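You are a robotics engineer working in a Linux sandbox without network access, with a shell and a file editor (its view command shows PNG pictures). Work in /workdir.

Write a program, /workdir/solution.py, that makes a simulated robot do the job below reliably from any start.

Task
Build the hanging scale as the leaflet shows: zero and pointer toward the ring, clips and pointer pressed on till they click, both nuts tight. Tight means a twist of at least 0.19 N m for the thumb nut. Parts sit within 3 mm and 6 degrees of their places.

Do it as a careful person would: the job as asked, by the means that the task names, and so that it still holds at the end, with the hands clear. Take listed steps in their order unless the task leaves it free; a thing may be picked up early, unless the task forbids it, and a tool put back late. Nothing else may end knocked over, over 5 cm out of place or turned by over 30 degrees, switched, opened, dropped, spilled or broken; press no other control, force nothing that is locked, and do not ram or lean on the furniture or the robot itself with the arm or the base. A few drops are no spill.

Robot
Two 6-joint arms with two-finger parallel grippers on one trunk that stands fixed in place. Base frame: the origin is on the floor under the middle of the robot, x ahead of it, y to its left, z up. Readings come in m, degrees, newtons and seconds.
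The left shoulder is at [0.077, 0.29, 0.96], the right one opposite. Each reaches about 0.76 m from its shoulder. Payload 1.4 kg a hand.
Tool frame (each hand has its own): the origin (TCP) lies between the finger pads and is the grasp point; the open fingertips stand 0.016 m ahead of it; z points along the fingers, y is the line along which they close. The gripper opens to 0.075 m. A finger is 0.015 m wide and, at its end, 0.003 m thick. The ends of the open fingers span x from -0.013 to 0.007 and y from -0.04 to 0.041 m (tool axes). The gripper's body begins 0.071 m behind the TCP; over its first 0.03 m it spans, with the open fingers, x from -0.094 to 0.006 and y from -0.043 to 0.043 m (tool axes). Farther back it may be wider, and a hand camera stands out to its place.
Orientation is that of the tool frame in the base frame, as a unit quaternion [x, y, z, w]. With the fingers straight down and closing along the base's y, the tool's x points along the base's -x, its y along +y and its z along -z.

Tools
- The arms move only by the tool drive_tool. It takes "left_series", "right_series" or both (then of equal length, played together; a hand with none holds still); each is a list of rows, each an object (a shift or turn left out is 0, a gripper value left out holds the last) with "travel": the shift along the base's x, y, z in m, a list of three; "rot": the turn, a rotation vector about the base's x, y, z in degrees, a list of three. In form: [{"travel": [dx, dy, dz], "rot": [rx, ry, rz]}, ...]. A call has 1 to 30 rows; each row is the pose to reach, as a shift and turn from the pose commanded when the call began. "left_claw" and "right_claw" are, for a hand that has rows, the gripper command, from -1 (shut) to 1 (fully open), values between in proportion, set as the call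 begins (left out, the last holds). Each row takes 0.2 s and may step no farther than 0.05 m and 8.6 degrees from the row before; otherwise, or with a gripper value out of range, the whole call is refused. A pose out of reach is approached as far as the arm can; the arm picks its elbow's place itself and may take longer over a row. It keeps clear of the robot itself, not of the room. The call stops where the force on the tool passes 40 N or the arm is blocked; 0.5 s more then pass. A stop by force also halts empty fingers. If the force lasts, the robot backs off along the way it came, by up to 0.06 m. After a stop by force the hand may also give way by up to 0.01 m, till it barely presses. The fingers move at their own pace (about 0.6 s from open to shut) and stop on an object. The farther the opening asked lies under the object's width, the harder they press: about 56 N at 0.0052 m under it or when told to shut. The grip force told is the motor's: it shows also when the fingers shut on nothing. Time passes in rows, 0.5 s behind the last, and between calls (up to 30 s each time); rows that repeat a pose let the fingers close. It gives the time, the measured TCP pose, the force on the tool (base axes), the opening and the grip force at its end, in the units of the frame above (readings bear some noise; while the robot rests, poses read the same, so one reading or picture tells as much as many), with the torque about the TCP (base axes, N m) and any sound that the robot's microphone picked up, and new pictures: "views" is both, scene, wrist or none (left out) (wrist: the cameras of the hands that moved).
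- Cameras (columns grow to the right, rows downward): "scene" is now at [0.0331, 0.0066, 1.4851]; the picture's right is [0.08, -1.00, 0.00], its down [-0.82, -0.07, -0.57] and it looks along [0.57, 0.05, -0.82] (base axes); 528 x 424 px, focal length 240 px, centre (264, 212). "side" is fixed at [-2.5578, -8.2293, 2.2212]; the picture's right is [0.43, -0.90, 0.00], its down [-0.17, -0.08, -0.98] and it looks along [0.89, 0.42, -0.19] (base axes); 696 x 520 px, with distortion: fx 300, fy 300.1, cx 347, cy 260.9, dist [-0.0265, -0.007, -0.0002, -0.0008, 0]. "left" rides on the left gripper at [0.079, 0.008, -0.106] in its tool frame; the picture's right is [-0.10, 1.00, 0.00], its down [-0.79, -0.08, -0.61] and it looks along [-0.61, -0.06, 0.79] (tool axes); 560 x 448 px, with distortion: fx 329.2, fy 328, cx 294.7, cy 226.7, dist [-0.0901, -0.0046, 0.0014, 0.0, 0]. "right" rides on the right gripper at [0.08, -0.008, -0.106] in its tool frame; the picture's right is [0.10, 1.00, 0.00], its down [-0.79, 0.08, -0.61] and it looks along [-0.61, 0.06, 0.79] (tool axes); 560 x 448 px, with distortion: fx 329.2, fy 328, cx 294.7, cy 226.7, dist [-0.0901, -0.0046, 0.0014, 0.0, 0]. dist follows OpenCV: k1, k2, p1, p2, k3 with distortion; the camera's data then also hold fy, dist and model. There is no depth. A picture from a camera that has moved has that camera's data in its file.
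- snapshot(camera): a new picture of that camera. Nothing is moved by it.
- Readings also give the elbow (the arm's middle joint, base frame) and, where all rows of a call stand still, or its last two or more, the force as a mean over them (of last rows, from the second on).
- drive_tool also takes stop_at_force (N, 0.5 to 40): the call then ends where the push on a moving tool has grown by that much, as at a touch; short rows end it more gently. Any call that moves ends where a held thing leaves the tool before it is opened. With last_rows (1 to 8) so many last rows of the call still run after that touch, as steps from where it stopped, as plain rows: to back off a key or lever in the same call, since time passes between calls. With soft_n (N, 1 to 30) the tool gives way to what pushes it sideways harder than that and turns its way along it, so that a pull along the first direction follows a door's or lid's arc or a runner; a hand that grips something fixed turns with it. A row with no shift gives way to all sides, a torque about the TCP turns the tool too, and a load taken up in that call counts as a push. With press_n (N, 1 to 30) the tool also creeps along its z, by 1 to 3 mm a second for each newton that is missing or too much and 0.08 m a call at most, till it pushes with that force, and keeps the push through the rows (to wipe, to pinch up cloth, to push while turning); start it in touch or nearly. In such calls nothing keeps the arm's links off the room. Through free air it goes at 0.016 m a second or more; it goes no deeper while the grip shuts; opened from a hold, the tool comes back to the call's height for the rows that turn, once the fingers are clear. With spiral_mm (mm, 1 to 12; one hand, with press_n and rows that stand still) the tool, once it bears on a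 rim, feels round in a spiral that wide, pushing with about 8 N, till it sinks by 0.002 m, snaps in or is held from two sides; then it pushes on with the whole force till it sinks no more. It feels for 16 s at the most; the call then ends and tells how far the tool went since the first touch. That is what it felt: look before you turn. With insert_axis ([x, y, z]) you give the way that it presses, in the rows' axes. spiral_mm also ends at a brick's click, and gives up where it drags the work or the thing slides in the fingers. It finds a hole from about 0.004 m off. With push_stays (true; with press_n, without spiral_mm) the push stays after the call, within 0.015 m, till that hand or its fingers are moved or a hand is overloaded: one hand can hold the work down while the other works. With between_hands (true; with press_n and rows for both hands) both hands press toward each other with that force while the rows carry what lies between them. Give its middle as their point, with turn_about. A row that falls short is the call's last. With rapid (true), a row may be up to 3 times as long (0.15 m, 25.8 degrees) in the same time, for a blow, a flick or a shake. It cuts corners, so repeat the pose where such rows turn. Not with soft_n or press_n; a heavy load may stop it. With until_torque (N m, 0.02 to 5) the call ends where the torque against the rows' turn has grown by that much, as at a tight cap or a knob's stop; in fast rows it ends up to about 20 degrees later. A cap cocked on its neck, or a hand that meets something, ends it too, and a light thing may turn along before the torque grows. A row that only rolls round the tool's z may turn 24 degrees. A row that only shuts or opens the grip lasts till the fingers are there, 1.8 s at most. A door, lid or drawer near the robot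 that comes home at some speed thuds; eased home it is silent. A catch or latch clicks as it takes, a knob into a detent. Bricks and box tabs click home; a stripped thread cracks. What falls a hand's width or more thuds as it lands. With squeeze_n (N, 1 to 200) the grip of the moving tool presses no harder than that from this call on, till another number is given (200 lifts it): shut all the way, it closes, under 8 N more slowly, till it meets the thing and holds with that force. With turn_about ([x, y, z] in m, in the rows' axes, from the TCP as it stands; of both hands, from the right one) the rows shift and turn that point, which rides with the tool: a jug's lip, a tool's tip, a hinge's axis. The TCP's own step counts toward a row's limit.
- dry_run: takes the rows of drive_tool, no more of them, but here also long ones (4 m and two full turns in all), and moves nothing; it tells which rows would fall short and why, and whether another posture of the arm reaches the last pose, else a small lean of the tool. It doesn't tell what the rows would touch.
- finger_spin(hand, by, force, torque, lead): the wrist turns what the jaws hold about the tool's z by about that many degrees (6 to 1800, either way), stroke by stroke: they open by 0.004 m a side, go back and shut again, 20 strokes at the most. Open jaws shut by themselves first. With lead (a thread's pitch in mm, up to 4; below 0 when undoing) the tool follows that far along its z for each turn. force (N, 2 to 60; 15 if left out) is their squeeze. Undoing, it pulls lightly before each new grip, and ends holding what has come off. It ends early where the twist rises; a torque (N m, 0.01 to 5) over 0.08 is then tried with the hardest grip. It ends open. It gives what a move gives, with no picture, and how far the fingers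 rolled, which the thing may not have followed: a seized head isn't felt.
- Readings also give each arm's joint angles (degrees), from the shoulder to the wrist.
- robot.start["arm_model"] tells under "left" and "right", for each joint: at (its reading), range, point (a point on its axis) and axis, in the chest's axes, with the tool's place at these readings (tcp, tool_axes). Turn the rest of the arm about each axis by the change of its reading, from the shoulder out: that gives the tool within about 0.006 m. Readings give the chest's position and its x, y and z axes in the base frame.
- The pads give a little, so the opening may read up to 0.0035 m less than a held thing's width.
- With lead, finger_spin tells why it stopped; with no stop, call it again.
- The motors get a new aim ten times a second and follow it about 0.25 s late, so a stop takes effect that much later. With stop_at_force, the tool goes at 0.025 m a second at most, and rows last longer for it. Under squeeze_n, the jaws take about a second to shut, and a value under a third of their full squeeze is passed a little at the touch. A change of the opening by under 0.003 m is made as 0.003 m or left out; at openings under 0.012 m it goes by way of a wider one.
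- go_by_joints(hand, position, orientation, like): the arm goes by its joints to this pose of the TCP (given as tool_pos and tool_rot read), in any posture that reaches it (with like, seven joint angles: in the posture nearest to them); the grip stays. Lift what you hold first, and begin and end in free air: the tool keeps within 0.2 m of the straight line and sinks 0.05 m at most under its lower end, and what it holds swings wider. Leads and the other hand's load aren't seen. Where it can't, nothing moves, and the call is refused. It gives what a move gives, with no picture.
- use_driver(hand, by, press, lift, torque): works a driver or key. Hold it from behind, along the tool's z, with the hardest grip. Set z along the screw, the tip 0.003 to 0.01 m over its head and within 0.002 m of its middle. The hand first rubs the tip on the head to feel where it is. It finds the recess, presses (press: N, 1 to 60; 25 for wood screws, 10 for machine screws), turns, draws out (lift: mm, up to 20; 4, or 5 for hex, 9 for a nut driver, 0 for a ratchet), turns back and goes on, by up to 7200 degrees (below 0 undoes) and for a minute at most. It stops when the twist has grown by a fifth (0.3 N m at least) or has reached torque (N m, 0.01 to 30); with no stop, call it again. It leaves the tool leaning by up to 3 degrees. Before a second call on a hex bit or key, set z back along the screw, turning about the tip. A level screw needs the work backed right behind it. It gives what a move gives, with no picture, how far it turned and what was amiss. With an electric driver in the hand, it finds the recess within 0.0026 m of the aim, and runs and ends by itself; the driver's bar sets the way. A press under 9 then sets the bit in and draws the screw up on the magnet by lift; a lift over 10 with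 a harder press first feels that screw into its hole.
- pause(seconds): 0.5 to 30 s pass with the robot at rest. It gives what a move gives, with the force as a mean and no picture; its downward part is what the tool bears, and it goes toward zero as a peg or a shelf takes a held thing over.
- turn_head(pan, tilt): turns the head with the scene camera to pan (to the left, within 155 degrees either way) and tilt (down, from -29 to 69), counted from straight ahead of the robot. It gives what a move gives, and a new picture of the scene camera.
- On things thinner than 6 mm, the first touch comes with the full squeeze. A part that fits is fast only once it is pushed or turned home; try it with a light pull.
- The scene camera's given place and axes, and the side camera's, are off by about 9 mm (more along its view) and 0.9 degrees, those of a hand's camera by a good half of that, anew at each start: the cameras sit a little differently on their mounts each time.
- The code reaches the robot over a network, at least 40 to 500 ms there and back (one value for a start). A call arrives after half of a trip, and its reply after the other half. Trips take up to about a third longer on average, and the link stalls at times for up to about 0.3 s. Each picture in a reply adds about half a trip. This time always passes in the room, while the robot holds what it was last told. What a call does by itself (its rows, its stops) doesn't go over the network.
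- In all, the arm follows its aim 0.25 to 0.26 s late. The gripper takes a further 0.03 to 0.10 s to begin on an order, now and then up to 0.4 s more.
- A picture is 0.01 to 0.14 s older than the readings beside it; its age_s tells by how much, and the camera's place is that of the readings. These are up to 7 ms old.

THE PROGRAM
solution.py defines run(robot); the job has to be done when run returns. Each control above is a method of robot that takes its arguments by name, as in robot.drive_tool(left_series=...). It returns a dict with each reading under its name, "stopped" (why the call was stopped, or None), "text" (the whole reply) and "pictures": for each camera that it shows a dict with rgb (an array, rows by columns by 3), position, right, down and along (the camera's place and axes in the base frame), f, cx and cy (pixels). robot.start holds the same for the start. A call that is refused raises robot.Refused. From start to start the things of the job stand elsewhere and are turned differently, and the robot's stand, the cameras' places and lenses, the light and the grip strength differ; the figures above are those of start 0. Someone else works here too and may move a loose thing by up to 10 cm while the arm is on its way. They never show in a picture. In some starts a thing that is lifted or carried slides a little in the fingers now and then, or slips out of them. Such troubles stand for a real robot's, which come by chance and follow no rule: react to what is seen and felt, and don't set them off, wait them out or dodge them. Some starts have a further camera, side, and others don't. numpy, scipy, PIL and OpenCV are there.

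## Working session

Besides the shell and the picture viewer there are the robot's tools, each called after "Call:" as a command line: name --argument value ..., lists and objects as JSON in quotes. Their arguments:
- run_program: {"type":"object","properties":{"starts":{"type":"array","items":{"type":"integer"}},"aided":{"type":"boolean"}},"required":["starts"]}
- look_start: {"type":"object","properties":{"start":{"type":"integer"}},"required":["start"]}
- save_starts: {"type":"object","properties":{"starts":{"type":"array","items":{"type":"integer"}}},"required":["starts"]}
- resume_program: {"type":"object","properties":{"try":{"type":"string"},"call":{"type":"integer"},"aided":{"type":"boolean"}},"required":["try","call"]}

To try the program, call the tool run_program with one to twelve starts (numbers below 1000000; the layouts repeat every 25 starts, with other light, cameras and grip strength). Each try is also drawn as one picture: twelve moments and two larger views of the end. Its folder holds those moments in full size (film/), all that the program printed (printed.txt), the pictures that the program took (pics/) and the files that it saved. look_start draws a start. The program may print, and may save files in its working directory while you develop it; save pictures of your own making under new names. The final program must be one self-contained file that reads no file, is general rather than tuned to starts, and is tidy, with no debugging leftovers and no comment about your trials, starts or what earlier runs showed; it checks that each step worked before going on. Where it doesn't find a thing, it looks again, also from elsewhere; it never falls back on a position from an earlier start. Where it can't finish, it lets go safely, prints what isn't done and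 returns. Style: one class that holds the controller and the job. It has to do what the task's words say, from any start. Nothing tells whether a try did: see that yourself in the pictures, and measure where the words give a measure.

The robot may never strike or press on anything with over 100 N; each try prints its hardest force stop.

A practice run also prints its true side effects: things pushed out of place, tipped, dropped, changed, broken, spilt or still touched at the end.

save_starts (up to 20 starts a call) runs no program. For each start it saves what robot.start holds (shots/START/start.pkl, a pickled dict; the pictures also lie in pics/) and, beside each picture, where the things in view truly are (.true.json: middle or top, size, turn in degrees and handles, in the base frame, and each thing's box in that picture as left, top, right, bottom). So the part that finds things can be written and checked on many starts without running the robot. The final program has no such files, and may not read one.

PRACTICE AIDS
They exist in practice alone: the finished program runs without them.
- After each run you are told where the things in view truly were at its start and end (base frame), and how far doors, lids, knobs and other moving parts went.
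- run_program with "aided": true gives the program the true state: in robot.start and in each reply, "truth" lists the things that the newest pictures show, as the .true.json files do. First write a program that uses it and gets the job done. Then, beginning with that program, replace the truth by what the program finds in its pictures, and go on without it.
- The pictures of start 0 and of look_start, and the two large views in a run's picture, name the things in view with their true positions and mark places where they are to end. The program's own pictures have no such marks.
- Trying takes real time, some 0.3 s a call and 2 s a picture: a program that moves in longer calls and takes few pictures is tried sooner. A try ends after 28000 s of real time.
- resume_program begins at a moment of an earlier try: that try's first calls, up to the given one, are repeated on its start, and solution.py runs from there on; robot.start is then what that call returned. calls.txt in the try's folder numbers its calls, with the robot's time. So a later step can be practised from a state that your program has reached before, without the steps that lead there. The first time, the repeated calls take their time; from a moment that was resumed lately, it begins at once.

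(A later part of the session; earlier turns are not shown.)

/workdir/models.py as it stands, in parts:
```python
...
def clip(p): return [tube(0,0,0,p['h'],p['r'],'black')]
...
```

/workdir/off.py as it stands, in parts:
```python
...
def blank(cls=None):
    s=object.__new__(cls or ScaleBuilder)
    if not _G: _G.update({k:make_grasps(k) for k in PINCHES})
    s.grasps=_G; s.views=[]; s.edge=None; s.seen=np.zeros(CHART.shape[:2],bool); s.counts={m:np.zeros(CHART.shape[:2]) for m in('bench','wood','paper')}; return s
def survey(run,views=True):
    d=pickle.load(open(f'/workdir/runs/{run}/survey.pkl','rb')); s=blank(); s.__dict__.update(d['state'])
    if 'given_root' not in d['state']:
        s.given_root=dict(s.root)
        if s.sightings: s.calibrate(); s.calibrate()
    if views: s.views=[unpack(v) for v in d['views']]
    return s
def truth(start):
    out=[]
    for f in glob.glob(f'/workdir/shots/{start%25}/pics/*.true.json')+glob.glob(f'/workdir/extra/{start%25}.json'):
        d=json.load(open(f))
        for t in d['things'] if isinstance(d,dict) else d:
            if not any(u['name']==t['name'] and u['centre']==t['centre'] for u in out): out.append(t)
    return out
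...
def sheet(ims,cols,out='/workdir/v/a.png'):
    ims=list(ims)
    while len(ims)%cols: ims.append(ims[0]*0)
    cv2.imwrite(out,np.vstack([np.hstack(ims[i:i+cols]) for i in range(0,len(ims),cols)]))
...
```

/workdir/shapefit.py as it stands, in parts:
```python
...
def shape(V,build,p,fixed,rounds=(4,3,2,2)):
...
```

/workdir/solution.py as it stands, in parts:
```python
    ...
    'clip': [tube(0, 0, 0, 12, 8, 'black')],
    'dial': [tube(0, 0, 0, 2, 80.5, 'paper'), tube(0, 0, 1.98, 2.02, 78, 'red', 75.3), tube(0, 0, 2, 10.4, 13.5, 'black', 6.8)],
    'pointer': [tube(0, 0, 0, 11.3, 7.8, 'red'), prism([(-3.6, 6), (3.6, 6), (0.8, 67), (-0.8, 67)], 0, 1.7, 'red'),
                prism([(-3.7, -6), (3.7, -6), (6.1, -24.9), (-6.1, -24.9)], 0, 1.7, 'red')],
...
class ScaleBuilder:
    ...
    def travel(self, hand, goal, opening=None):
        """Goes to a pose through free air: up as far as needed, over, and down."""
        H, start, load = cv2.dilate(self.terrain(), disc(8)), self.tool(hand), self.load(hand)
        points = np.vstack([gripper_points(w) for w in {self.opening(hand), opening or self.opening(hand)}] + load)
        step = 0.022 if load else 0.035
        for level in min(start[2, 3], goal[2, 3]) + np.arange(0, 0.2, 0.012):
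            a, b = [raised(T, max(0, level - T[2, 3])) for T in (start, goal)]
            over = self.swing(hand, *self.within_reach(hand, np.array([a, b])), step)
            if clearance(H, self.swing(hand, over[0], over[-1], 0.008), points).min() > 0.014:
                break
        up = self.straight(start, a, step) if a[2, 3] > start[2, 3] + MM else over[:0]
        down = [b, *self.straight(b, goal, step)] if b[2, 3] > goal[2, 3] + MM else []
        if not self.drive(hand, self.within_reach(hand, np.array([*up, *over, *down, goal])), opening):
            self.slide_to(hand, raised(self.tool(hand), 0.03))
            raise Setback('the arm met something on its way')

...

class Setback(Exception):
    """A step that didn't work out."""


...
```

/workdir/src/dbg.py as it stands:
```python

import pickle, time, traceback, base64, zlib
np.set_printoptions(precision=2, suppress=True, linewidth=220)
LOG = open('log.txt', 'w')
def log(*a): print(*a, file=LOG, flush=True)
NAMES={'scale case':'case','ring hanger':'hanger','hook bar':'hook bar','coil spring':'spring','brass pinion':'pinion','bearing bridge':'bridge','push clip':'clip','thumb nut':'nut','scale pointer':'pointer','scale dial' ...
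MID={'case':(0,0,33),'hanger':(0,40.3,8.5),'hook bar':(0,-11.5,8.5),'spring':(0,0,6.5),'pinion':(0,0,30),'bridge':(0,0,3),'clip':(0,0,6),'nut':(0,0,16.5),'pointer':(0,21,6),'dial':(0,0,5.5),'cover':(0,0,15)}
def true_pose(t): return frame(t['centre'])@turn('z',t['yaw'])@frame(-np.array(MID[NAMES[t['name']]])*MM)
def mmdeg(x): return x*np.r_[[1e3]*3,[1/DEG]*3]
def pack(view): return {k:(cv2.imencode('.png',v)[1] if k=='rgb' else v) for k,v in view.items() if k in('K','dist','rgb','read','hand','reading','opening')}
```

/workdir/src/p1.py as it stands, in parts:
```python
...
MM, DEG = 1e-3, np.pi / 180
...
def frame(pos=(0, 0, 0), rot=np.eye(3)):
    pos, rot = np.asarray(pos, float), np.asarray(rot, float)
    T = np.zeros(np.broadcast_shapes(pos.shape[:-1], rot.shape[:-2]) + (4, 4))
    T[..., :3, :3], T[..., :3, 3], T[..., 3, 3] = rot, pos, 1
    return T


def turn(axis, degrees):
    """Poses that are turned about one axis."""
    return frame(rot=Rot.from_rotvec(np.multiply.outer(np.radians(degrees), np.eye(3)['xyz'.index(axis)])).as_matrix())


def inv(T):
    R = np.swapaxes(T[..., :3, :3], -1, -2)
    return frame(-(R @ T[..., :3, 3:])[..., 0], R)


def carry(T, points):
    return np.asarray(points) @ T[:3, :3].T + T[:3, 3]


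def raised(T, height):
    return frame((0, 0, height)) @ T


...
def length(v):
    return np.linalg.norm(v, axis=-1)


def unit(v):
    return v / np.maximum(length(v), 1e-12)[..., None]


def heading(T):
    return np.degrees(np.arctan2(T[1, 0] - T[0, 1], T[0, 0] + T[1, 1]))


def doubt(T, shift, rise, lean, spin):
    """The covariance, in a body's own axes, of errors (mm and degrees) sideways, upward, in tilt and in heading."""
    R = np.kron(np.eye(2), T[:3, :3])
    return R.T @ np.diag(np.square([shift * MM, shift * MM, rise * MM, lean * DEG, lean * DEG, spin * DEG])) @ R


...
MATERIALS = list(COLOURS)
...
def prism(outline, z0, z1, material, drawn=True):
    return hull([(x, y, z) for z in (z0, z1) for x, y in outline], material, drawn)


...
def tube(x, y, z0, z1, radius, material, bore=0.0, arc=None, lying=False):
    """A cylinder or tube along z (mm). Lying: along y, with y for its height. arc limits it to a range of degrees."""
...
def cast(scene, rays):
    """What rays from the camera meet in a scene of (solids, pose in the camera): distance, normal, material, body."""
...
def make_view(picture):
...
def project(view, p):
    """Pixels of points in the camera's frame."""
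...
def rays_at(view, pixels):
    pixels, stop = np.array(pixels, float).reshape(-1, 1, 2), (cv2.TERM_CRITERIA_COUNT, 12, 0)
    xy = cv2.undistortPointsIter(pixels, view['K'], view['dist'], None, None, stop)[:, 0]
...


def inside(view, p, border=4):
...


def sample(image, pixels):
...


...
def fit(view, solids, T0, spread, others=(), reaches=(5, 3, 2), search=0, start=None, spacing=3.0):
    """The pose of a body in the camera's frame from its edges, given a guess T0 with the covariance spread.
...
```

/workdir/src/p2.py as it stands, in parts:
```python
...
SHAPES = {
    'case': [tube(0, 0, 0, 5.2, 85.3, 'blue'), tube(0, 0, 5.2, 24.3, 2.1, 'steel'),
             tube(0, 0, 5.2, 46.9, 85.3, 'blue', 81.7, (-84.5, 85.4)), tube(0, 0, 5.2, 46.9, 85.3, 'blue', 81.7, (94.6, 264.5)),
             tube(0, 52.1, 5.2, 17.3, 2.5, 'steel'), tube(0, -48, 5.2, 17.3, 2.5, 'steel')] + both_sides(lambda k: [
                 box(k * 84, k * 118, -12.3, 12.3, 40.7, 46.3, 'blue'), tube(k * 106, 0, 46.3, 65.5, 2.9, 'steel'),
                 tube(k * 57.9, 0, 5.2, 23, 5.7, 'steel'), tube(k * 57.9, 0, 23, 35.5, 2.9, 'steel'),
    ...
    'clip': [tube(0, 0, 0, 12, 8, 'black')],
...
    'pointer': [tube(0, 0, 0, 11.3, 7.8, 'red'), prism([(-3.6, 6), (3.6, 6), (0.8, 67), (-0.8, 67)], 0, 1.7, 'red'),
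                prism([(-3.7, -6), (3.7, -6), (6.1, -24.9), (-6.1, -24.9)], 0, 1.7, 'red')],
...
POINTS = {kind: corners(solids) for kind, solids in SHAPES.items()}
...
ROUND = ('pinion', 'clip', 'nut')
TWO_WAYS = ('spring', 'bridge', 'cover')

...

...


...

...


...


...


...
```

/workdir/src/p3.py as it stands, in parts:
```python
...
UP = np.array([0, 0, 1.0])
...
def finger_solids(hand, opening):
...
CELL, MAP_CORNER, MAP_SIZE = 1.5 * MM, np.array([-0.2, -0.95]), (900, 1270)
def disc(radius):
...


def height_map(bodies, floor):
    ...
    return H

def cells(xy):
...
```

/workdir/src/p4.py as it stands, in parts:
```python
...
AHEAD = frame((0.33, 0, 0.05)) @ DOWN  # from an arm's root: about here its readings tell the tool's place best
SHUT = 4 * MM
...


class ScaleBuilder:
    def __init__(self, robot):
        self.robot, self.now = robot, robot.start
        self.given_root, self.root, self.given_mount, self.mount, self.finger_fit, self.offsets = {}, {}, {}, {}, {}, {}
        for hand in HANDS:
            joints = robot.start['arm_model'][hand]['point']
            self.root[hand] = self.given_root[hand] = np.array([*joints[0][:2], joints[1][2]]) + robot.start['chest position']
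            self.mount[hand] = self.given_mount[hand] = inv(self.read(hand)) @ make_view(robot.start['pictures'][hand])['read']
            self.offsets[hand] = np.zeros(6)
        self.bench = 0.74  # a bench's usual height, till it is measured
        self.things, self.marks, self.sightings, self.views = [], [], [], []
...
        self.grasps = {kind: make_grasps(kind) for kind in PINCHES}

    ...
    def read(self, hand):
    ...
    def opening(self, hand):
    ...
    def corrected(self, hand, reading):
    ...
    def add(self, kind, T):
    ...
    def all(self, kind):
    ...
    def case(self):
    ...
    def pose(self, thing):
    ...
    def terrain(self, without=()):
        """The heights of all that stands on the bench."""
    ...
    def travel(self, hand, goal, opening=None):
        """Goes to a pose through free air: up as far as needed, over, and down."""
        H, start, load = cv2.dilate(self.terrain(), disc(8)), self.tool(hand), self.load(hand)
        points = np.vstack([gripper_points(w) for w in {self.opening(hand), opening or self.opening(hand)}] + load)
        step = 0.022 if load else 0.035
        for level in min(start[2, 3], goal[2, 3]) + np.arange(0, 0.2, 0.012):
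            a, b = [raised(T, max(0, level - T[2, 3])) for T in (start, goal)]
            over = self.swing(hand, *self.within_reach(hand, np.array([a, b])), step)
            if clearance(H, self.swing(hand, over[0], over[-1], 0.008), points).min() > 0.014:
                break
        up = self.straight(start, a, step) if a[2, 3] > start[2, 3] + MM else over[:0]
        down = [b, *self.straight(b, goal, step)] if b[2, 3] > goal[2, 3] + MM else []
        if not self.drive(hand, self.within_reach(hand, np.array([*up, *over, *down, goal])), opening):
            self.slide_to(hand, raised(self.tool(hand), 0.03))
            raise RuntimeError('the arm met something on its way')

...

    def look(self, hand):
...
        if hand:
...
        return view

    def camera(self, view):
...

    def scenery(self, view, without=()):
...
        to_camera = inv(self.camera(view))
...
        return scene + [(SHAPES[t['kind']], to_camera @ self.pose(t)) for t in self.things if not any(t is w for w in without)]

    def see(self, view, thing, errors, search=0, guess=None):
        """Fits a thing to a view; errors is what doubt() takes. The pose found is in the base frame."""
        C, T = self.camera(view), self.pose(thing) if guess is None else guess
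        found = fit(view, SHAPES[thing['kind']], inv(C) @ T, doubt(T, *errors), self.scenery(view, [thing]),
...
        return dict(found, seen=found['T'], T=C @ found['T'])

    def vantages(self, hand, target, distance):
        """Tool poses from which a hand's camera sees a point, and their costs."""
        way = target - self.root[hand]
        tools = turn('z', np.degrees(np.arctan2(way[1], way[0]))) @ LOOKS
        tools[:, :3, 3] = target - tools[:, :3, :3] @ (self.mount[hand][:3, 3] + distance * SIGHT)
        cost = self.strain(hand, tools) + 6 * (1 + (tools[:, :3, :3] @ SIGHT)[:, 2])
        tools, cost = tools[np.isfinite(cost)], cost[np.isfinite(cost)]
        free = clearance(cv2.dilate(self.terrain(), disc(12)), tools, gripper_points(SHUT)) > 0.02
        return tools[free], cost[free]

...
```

View /workdir/v/a.png

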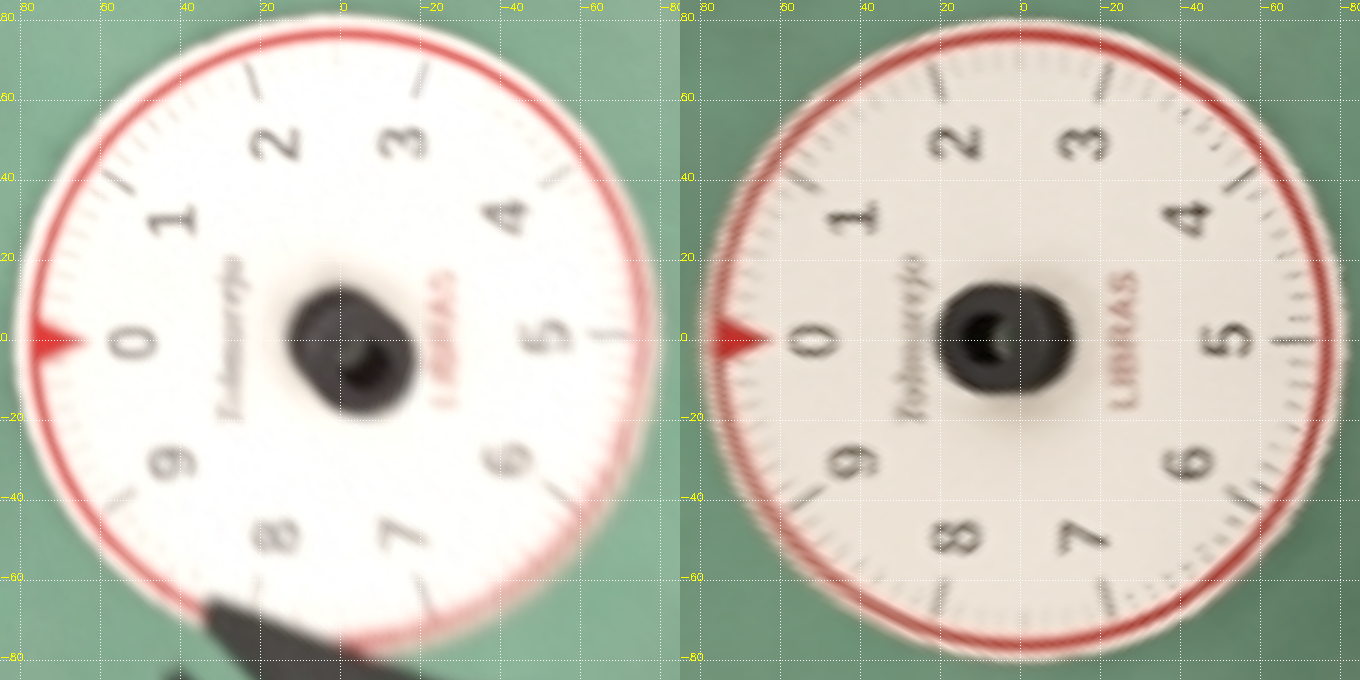

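```bash
cd /workdir && python - <<'E'
p='/workdir/src/p2.py'; t=open(p).read()
t=t.replace("""    'dial': [tube(0, 0, 0, 2, 80.5, 'paper'), tube(0, 0, 1.98, 2.02, 78, 'red', 75.3), tube(0, 0, 2, 10.4, 13.5, 'black', 6.8)],
""","""    'dial': [tube(0, 0, 0, 2, 80.5, 'paper'), tube(0, 0, 1.98, 2.02, 78, 'red', 75.3), tube(0, 0, 2, 10.4, 13.5, 'black', 6.8),
             prism([(0, 61.5), (6.2, 76), (-6.2, 76)], 1.98, 2.02, 'red')],
""")
t=t.replace("""ROUND = ('pinion', 'clip', 'nut')
""","""MIDDLE = {kind: (p.min(0) + p.max(0)) / 2 for kind, p in POINTS.items()}
ROUND = ('pinion', 'clip', 'nut')
""")
t+='''

def rests(kind, step):
    """The ways a part can lie on a level top, with its middle over the origin; headings go by so many degrees."""
    turns = turn('z', np.arange(0, 180 if kind in TWO_WAYS + ('case', 'board') else 360, step))
    poses = np.array([np.eye(4), turn('x', 180), *turns @ turn('x', 90)]) if kind in ROUND else turns
    poses = poses @ frame(-MIDDLE[kind])
    poses[:, 2, 3] -= (poses[:, 2, :3] @ POINTS[kind].T).min(1) + poses[:, 2, 3]
    return poses


# ---------------------------------------------------------------- finding parts by their colour and outline

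HUES = {'bench': (0, 0), 'blue': (-0.19, 0.59), 'grey': (0.33, 0.22), 'wood': (0.68, -0.15), 'brass': (0.72, -0.9), 'red': (1.4, 0.1)}
GREYS = {'black': (-9, -0.2), 'steel': (-9, 0.6), 'zinc': (0.1, 9), 'paper': (0.2, 9)}  # brightness beside the bench's


def coloured(view, material):
    """The pixels of a view that may be of a material. Colours are judged against the green of the bench."""
    if 'hue' not in view:
        L = np.log(cv2.GaussianBlur(view['rgb'].astype(np.float32), (0, 0), 0.8) + 6)
        green = L[(L[..., 1] - L[..., 0] > 0.17) & (L[..., 1] - L[..., 2] > 0.03)]
        L -= np.median(green, 0) if len(green) > 2000 else np.median(L) + np.array([0.1, 0.45, 0.25])
        chroma = L[..., ::2] - L[..., 1:2]
        view.update(hue=np.argmin([length(chroma - np.float32(h)) for h in HUES.values()], 0), light=L.mean(2))
    low, high = GREYS.get(material, (-9, 9))
    return (view['hue'] == list(HUES).index('grey' if material in GREYS else material)) & (view['light'] > low) & (view['light'] < high)


def stencil(view, kind, T):
    """A part's outline, to score a picture by: positive inside, negative just around. Also the pixel of its corner."""
    blocks = [b for s in SHAPES[kind] if s['material'] == SHAPES[kind][0]['material'] for b in s['blocks']]
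    uv = project(view, carry(T, np.vstack(blocks))).clip(-200, 800)
    corner = uv.min(0).astype(int) - 8
    mask = np.zeros((uv.max(0) - corner).astype(int)[::-1] + 9, np.uint8)
    for part in np.split(np.rint((uv - corner) * 8).astype(np.int32), np.cumsum([len(b) for b in blocks])[:-1]):
        cv2.fillConvexPoly(mask, cv2.convexHull(part), 1, shift=3)
    around = cv2.dilate(mask, disc(6)) - cv2.dilate(mask, disc(1))
    return np.float32(mask / mask.sum() - around / around.sum()) / 2, corner


def match(view, signs, kind, T, reach):
    """How well a part's outline matches the signs (+1: its colour, -1: another) within reach px; and the pixel of its middle."""
    weights, corner = stencil(view, kind, T)
    size = np.array(weights.shape[::-1]) + 2 * reach
    window = cv2.warpAffine(signs, np.c_[np.eye(2), reach - corner], tuple(size), flags=cv2.INTER_NEAREST)
    _, score, _, at = cv2.minMaxLoc(cv2.matchTemplate(window, weights, cv2.TM_CCORR))
    return score, project(view, carry(T, MIDDLE[kind])) + at - reach


def find_zero(view, T):
    """A dial's pose with its y axis on the red zero mark; None if that doesn't show."""
    a = np.radians(np.arange(360))
    p = carry(T, np.stack([np.c_[-r * np.sin(a), r * np.cos(a), 0 * a + 0.002] for r in (0.067, 0.069, 0.071)]))
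    rgb = np.log(sample(view['rgb'], project(view, p)) + 6.0)
    red = np.where(inside(view, p), 2 * rgb[..., 0] - rgb[..., 1] - rgb[..., 2], 0).min(0)
    red = sum(np.roll(red, k) for k in range(-2, 3)) / 5
    return T @ turn('z', red.argmax()) if red.max() > max(np.percentile(red, 90), 0) + 0.5 else None
'''
open(p,'w').write(t)

p='/workdir/src/p4.py'; t=open(p).read()
t=t[:t.index("class Setback")].rstrip('\n')+'\n'
a=t.index("    def look(self, hand):"); b=t.index("    def vantages")
t=t[:a]+'''    def look(self, hand):
        """A view from a hand's camera, or from the head's if there is no hand."""
        view = make_view(self.robot.snapshot(camera=hand or 'scene')['pictures'][hand or 'scene'])
        view.update(hand=hand)
        if hand:
            view.update(fingers=finger_solids(hand, self.opening(hand)), reading=view['read'] @ inv(self.given_mount[hand]))
        return view

    def camera(self, view):
        return self.corrected(view['hand'], view['reading']) @ self.mount[view['hand']] if view['hand'] else view['read']

    def scenery(self, view, without=()):
        """All that a view may show, as solids with their poses in the camera's frame. The fingers come first."""
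        to_camera = inv(self.camera(view))
        scene = [(view['fingers'], inv(self.mount[view['hand']]))] if view['hand'] else []
        return scene + [(SHAPES[t['kind']], to_camera @ self.pose(t)) for t in self.things if not any(t is w for w in without)]

    def see(self, view, thing, errors, search=0, guess=None):
        """Fits a thing to a view; errors is what doubt() takes. The pose found is in the base frame."""
        C, T = self.camera(view), self.pose(thing) if guess is None else guess
        found = fit(view, SHAPES[thing['kind']], inv(C) @ T, doubt(T, *errors), self.scenery(view, [thing]),
                    (8, 5, 3, 2) if search > 10 else (4, 3, 2), search)
        return dict(found, seen=found['T'], T=C @ found['T'])

'''+t[b:]
t=t.replace("raise Setback(","raise RuntimeError(")
open(p,'w').write(t)
E
cat > src/p5.py <<'E'

    # ------------------------------------------------------------ searching the bench

    def aim(self, view, pixel, height):
        """The point at a height that a pixel shows."""
        C = self.camera(view)
        ray = C[:3, :3] @ rays_at(view, pixel)[0]
        return C[:3, 3] + ray * (height - C[2, 3]) / min(ray[2], -0.05)

    def signs(self, view, material, without):
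        """+1 where a view shows a material, -1 where it doesn't, 0 where the fingers or known things of that colour are."""
        mask = coloured(view, material)
        signs, scene = np.where(mask, 1, -1).astype(np.float32), self.scenery(view, without)
        if scene:
            pixels = np.stack(np.meshgrid(np.arange(1.5, mask.shape[1], 4), np.arange(1.5, mask.shape[0], 4)), -1)
            _, _, met, body = cast(scene, rays_at(view, pixels))
            like = [MATERIALS.index(m) for m in ([*GREYS, 'glass'] if material in GREYS else [material]) + ['hand']]
            known = (np.isin(met, like) & (body >= 0)).reshape(pixels.shape[:2]).astype(np.uint8)
            signs[cv2.resize(cv2.dilate(known, disc(1)), mask.shape[::-1], interpolation=cv2.INTER_NEAREST) > 0] = 0
        return signs

    def spot(self, view, kind, ground, without=()):
        """The likely poses of parts of a kind in a view, each with a score. ground is a height map of what they may lie on."""
        signs = self.signs(view, MATERIALS[SHAPES[kind][0]['material']], without)
        blobs = cv2.morphologyEx((signs > 0).astype(np.uint8), cv2.MORPH_OPEN, disc(1))
        _, _, boxes, centres = cv2.connectedComponentsWithStats(blobs)
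        to_camera, poses, found = inv(self.camera(view)), rests(kind, 15 if kind in ROUND else 90 if kind == 'dial' else 6), []

        def laid(rest, pixel):
            floor = self.bench
            for _ in range(2):
                T = frame(self.aim(view, pixel, floor + carry(rest, MIDDLE[kind])[2]) * (1, 1, 0) + floor * UP) @ rest
                floor = np.percentile(ground[cells(carry(T, (POINTS[kind] + MIDDLE[kind]) / 2)[:, :2])], 70)
            return T

        for (_, _, w, h, area), centre in zip(boxes[1:], centres[1:]):
            T = laid(poses[0], centre)
            if area < 30 or length((to_camera @ T)[:3, 3]) > 2 * view['K'][0, 0] * RANGE[kind] or not self.on_bench(T[:3, 3], -0.02):
                continue
            if not 0.3 < area / (stencil(view, kind, to_camera @ T)[0] > 0).sum() < 5:
                continue
            reach = int(max(w, h) / 3) + 4
            tried = [match(view, signs, kind, to_camera @ laid(rest, centre), reach) for rest in poses]
            best = np.argsort([-score for score, _ in tried])[:4]
            tried = [(*match(view, signs, kind, to_camera @ laid(poses[i], tried[i][1]), 5), poses[i]) for i in best]
            score, pixel, rest = max(tried, key=lambda t: t[0])
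            if score > 0.45:
                found.append((score, laid(rest, pixel)))
        return found

    def confirm(self, view, thing, T, ground):
        """Fits a part that lies about at T, flat on the bench or on something else."""
        kind = thing['kind']
        heights = ground[cells(carry(T, MIDDLE[kind] + 1.2 * (POINTS[kind] - MIDDLE[kind]))[:, :2])]
        level = np.ptp(heights) < MM and kind not in ROUND
        found = self.see(view, thing, (4, 1.5, 0.7, 4) if level else (5, 4, 12, 8), 6, T)
        if kind == 'dial':
            zero = find_zero(view, found['seen'])
            return dict(found, share=0) if zero is None else self.see(view, thing, (1, 1, 0.5, 3), 0, self.camera(view) @ zero)
        return found

    def ground(self):
        return height_map([(SHAPES[t['kind']], t['T']) for t in self.things if t['kind'] in ('board', 'cradle')], self.bench)

    def detect(self, kind, views, count):
        """Adds up to so many parts of a kind from what the views show, the newest counting most."""
        ground, found = self.ground(), []
        for age, view in enumerate(views[::-1]):
            for score, T in self.spot(view, kind, ground):
                if not any(length(carry(T, MIDDLE[kind]) - carry(U, MIDDLE[kind])) < 0.012 and best > score + 0.6 for best, U in found):
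                    seen = self.confirm(view, dict(kind=kind), T, ground)
                    if seen['share'] > 0.45 and score + seen['share'] > 1.25:
                        found.append((score + seen['share'] - 0.005 * age, seen['T']))
        added = []
        for _, T in sorted(found, key=lambda f: -f[0]):
            if len(added) < count and all(length(carry(T, MIDDLE[kind]) - carry(t['T'], MIDDLE[kind])) > 0.014 for t in self.all(kind)):
                added.append(self.add(kind, T))
        return added

    def on_bench(self, point, margin):
        return self.edge is None or cv2.pointPolygonTest(self.edge, (float(point[0]), float(point[1])), True) > margin

    def chart(self, view):
        """Notes what a view shows of the bench: its top, tall pale things on it, and what has been in sight."""
        p = carry(inv(self.camera(view)), np.c_[CHART.reshape(-1, 2), np.full(CHART[..., 0].size, self.bench)])
        shown = inside(view, p) & (length(p) < (0.65 if view['hand'] else 2))
        if self.scenery(view):
            shown[shown] = cast(self.scenery(view), unit(p[shown]))[3] < 0
        shown, uv = cv2.erode(shown.reshape(CHART.shape[:2]).astype(np.uint8), disc(1)), project(view, p).reshape(CHART.shape)
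        for material, count in self.counts.items():
            count += shown * sample(coloured(view, material).astype(np.float32), uv)
        if view['hand']:
            self.seen |= (shown > 0) & (length(p) < 0.5).reshape(shown.shape)
        top = cv2.erode((self.counts['bench'] > 0.5 + 2 * self.counts['wood']).astype(np.uint8), disc(2))
        if top.any():
            self.edge = cv2.convexHull(CHART[cv2.dilate(top, disc(2)) > 0].astype(np.float32))
E
python - <<'E'
p='/workdir/src/p4.py'; t=open(p).read()
t=t.replace("SHUT = 4 * MM\n","""SHUT = 4 * MM
CHART = MAP_CORNER + CELL * np.stack(np.meshgrid(*[np.arange(1.5, n, 4) for n in MAP_SIZE], indexing='ij'), -1)
RANGE = {kind: 0.003 if kind == 'case' else 0.001 for kind in SHAPES}
""")
t=t.replace("        self.grasps = {kind","""        self.edge, self.seen = None, np.zeros(CHART.shape[:2], bool)
        self.counts = {material: np.zeros(CHART.shape[:2]) for material in ('bench', 'wood', 'paper')}
        self.grasps = {kind""")
open(p,'w').write(t)
p='/workdir/off.py'; t=open(p).read()
t=t.replace("s.views=[]; return s","s.views=[]; s.edge=None; s.seen=np.zeros(CHART.shape[:2],bool); s.counts={m:np.zeros(CHART.shape[:2]) for m in('bench','wood','paper')}; return s")
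open(p,'w').write(t)
E
cat > det.py <<'E'
exec(open('/workdir/off.py').read())
runs=sys.argv[1:] or ['013_start0','013_start5']+['014_start%d'%k for k in(1,2,3,9,17,18,21,22)]
KIT={'board':1,'cover':1,'dial':1,'hook bar':1,'hanger':1,'bridge':1,'spring':2,'pointer':1,'pinion':1,'nut':2,'clip':2}
ims=[]
for r in runs:
    s=survey(r); st=int(r.split('start')[1]); TT=truth(st); Tc=true_pose([t for t in TT if t['name']=='scale case'][0]); D=s.case['T']@inv(Tc)
    s.things=s.things[:1]; s.add('cradle',raised(s.case['T'],-.018)); t0=time.time()
    V=s.views[2:10]
    for v in V: s.chart(v)
    out=[]
    for k,n in KIT.items():
        A=s.detect(k,V,n)
        if len(A)<n: out.append('MISSING '+k)
        for a in A:
            c=[t for t in TT if NAMES.get(t['name'])==k]
            if not c: out.append(k+' ?'); continue
            m=carry(inv(D)@a['T'],np.array(MID[k])*MM); t=min(c,key=lambda t:length(m-t['centre'])); e=(m-t['centre'])*1e3
            dy=(heading(a['T'])-t['yaw']+180)%360-180
            if k in TWO_WAYS: dy=(dy+90)%180-90
            out.append('%s %.0f/%.0f %s'%(k,length(e[:2]),e[2],'t%.0f'%np.degrees(np.arccos(a['T'][2,2])) if k in ROUND else '%.0f'%dy))
    print(r,round(time.time()-t0),'s:',', '.join(out))
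    H=s.terrain(); im=np.stack([np.clip((H-s.bench)*4000+(H>s.bench)*80,0,255)]*3,-1).astype(np.uint8)
    im[...,1]|=cv2.resize((s.counts['bench']>.5).astype(np.uint8)*60,MAP_SIZE[::-1]); im[...,2]|=cv2.resize((s.counts['paper']>.5+s.counts['bench']).astype(np.uint8)*120,MAP_SIZE[::-1])
    cv2.polylines(im,[((s.edge[:,0]-MAP_CORNER)/CELL)[:,::-1].astype(np.int32)],True,(0,255,255),2)
    ims.append(cv2.resize(im[250:,:][::-1,::-1],None,fx=.4,fy=.4,interpolation=cv2.INTER_AREA))
sheet(ims,3)
E
python det.py
```

```text
013_start0 11 s: board ?, MISSING cover, dial 11/-2 1, hook bar 4/1 0, hanger 4/1 1, MISSING bridge, spring 5/0 1, spring 1/0 -1, MISSING pointer, pinion 3/-1 t1, nut 3/-2 t86, nut 5/-2 t96, clip 629/1 t89, clip 474/2 t89
013_start5 14 s: MISSING board, cover 5/-1 -1, dial 6/-1 1, hook bar 7/-1 0, hanger 1/0 0, bridge 4/-17 -0, spring 2/0 -0, spring 3/0 1, pointer 6/-0 1, pinion 10/-7 t3, nut 1/-2 t94, nut 1/-1 t92, MISSING clip, clip 559/-5 t88
014_start1 13 s: board ?, cover 1/-0 -0, dial 4/3 -0, hook bar 4/-0 -0, hanger 3/2 -0, bridge 15/-9 -0, spring 3/1 -0, spring 3/0 -0, pointer 5/-0 -1, pinion 6/1 t5, nut 9/1 t88, nut 3/2 t79, clip 5/2 t92, clip 5/2 t88
014_start2 13 s: board ?, cover 5/-0 -0, dial 5/-2 -0, hook bar 9/-0 1, hanger 8/1 0, bridge 2/-8 -0, spring 3/1 -0, spring 4/1 0, pointer 7/-0 1, pinion 5/1 t6, nut 4/-0 t93, nut 1/-0 t83, clip 6/2 t92, clip 85/3 t94
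014_start3 9 s: board ?, cover 6/-1 0, dial 6/-2 -0, hook bar 3/1 -0, hanger 9/-1 0, bridge 4/-7 3, spring 8/-0 0, spring 4/-0 1, pointer 9/-0 1, pinion 26/-14 t76, nut 3/-0 t90, nut 3/-4 t99, clip 4/1 t88, clip 4/0 t94
014_start9 13 s: board ?, MISSING cover, dial 5/0 -1, hook bar 3/1 0, hanger 6/2 0, bridge 2/-2 0, MISSING spring, spring 2/0 -0, pointer 8/-0 0, pinion 15/-24 t89, nut 3/-0 t92, nut 4/0 t87, clip 999/2 t88, clip 645/1 t89
014_start17 15 s: board ?, MISSING cover, dial 7/1 0, hook bar 7/0 -0, hanger 6/1 0, bridge 3/-9 0, spring 2/-1 0, spring 3/-1 0, pointer 8/-0 0, pinion 25/-19 t84, nut 6/1 t3, nut 9/-1 t93, MISSING clip
014_start18 11 s: board ?, MISSING cover, dial 11/-2 0, hook bar 7/0 1, hanger 11/1 0, bridge 7/-6 0, spring 5/-0 0, spring 10/1 1, pointer 6/-0 1, pinion 4/2 t0, nut 2/-1 t94, nut 3/1 t89, clip 839/2 t88, clip 4/1 t87
014_start21 12 s: board ?, cover 5/-1 -1, dial 5/-0 -1, hook bar 9/-0 -0, hanger 7/-0 -0, bridge 7/-1 -0, spring 5/1 -0, spring 4/0 -0, pointer 6/0 0, pinion 7/-2 t2, nut 3/-1 t92, nut 4/3 t84, MISSING clip, clip 147/-5 t86
014_start22 9 s: board ?, MISSING cover, dial 4/-1 -1, hook bar 4/1 0, hanger 6/1 0, bridge 3/-6 1, spring 5/0 0, spring 4/1 0, pointer 15/0 -0, pinion 10/-1 t5, nut 2/-2 t92, nut 7/5 t94, MISSING clip
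```

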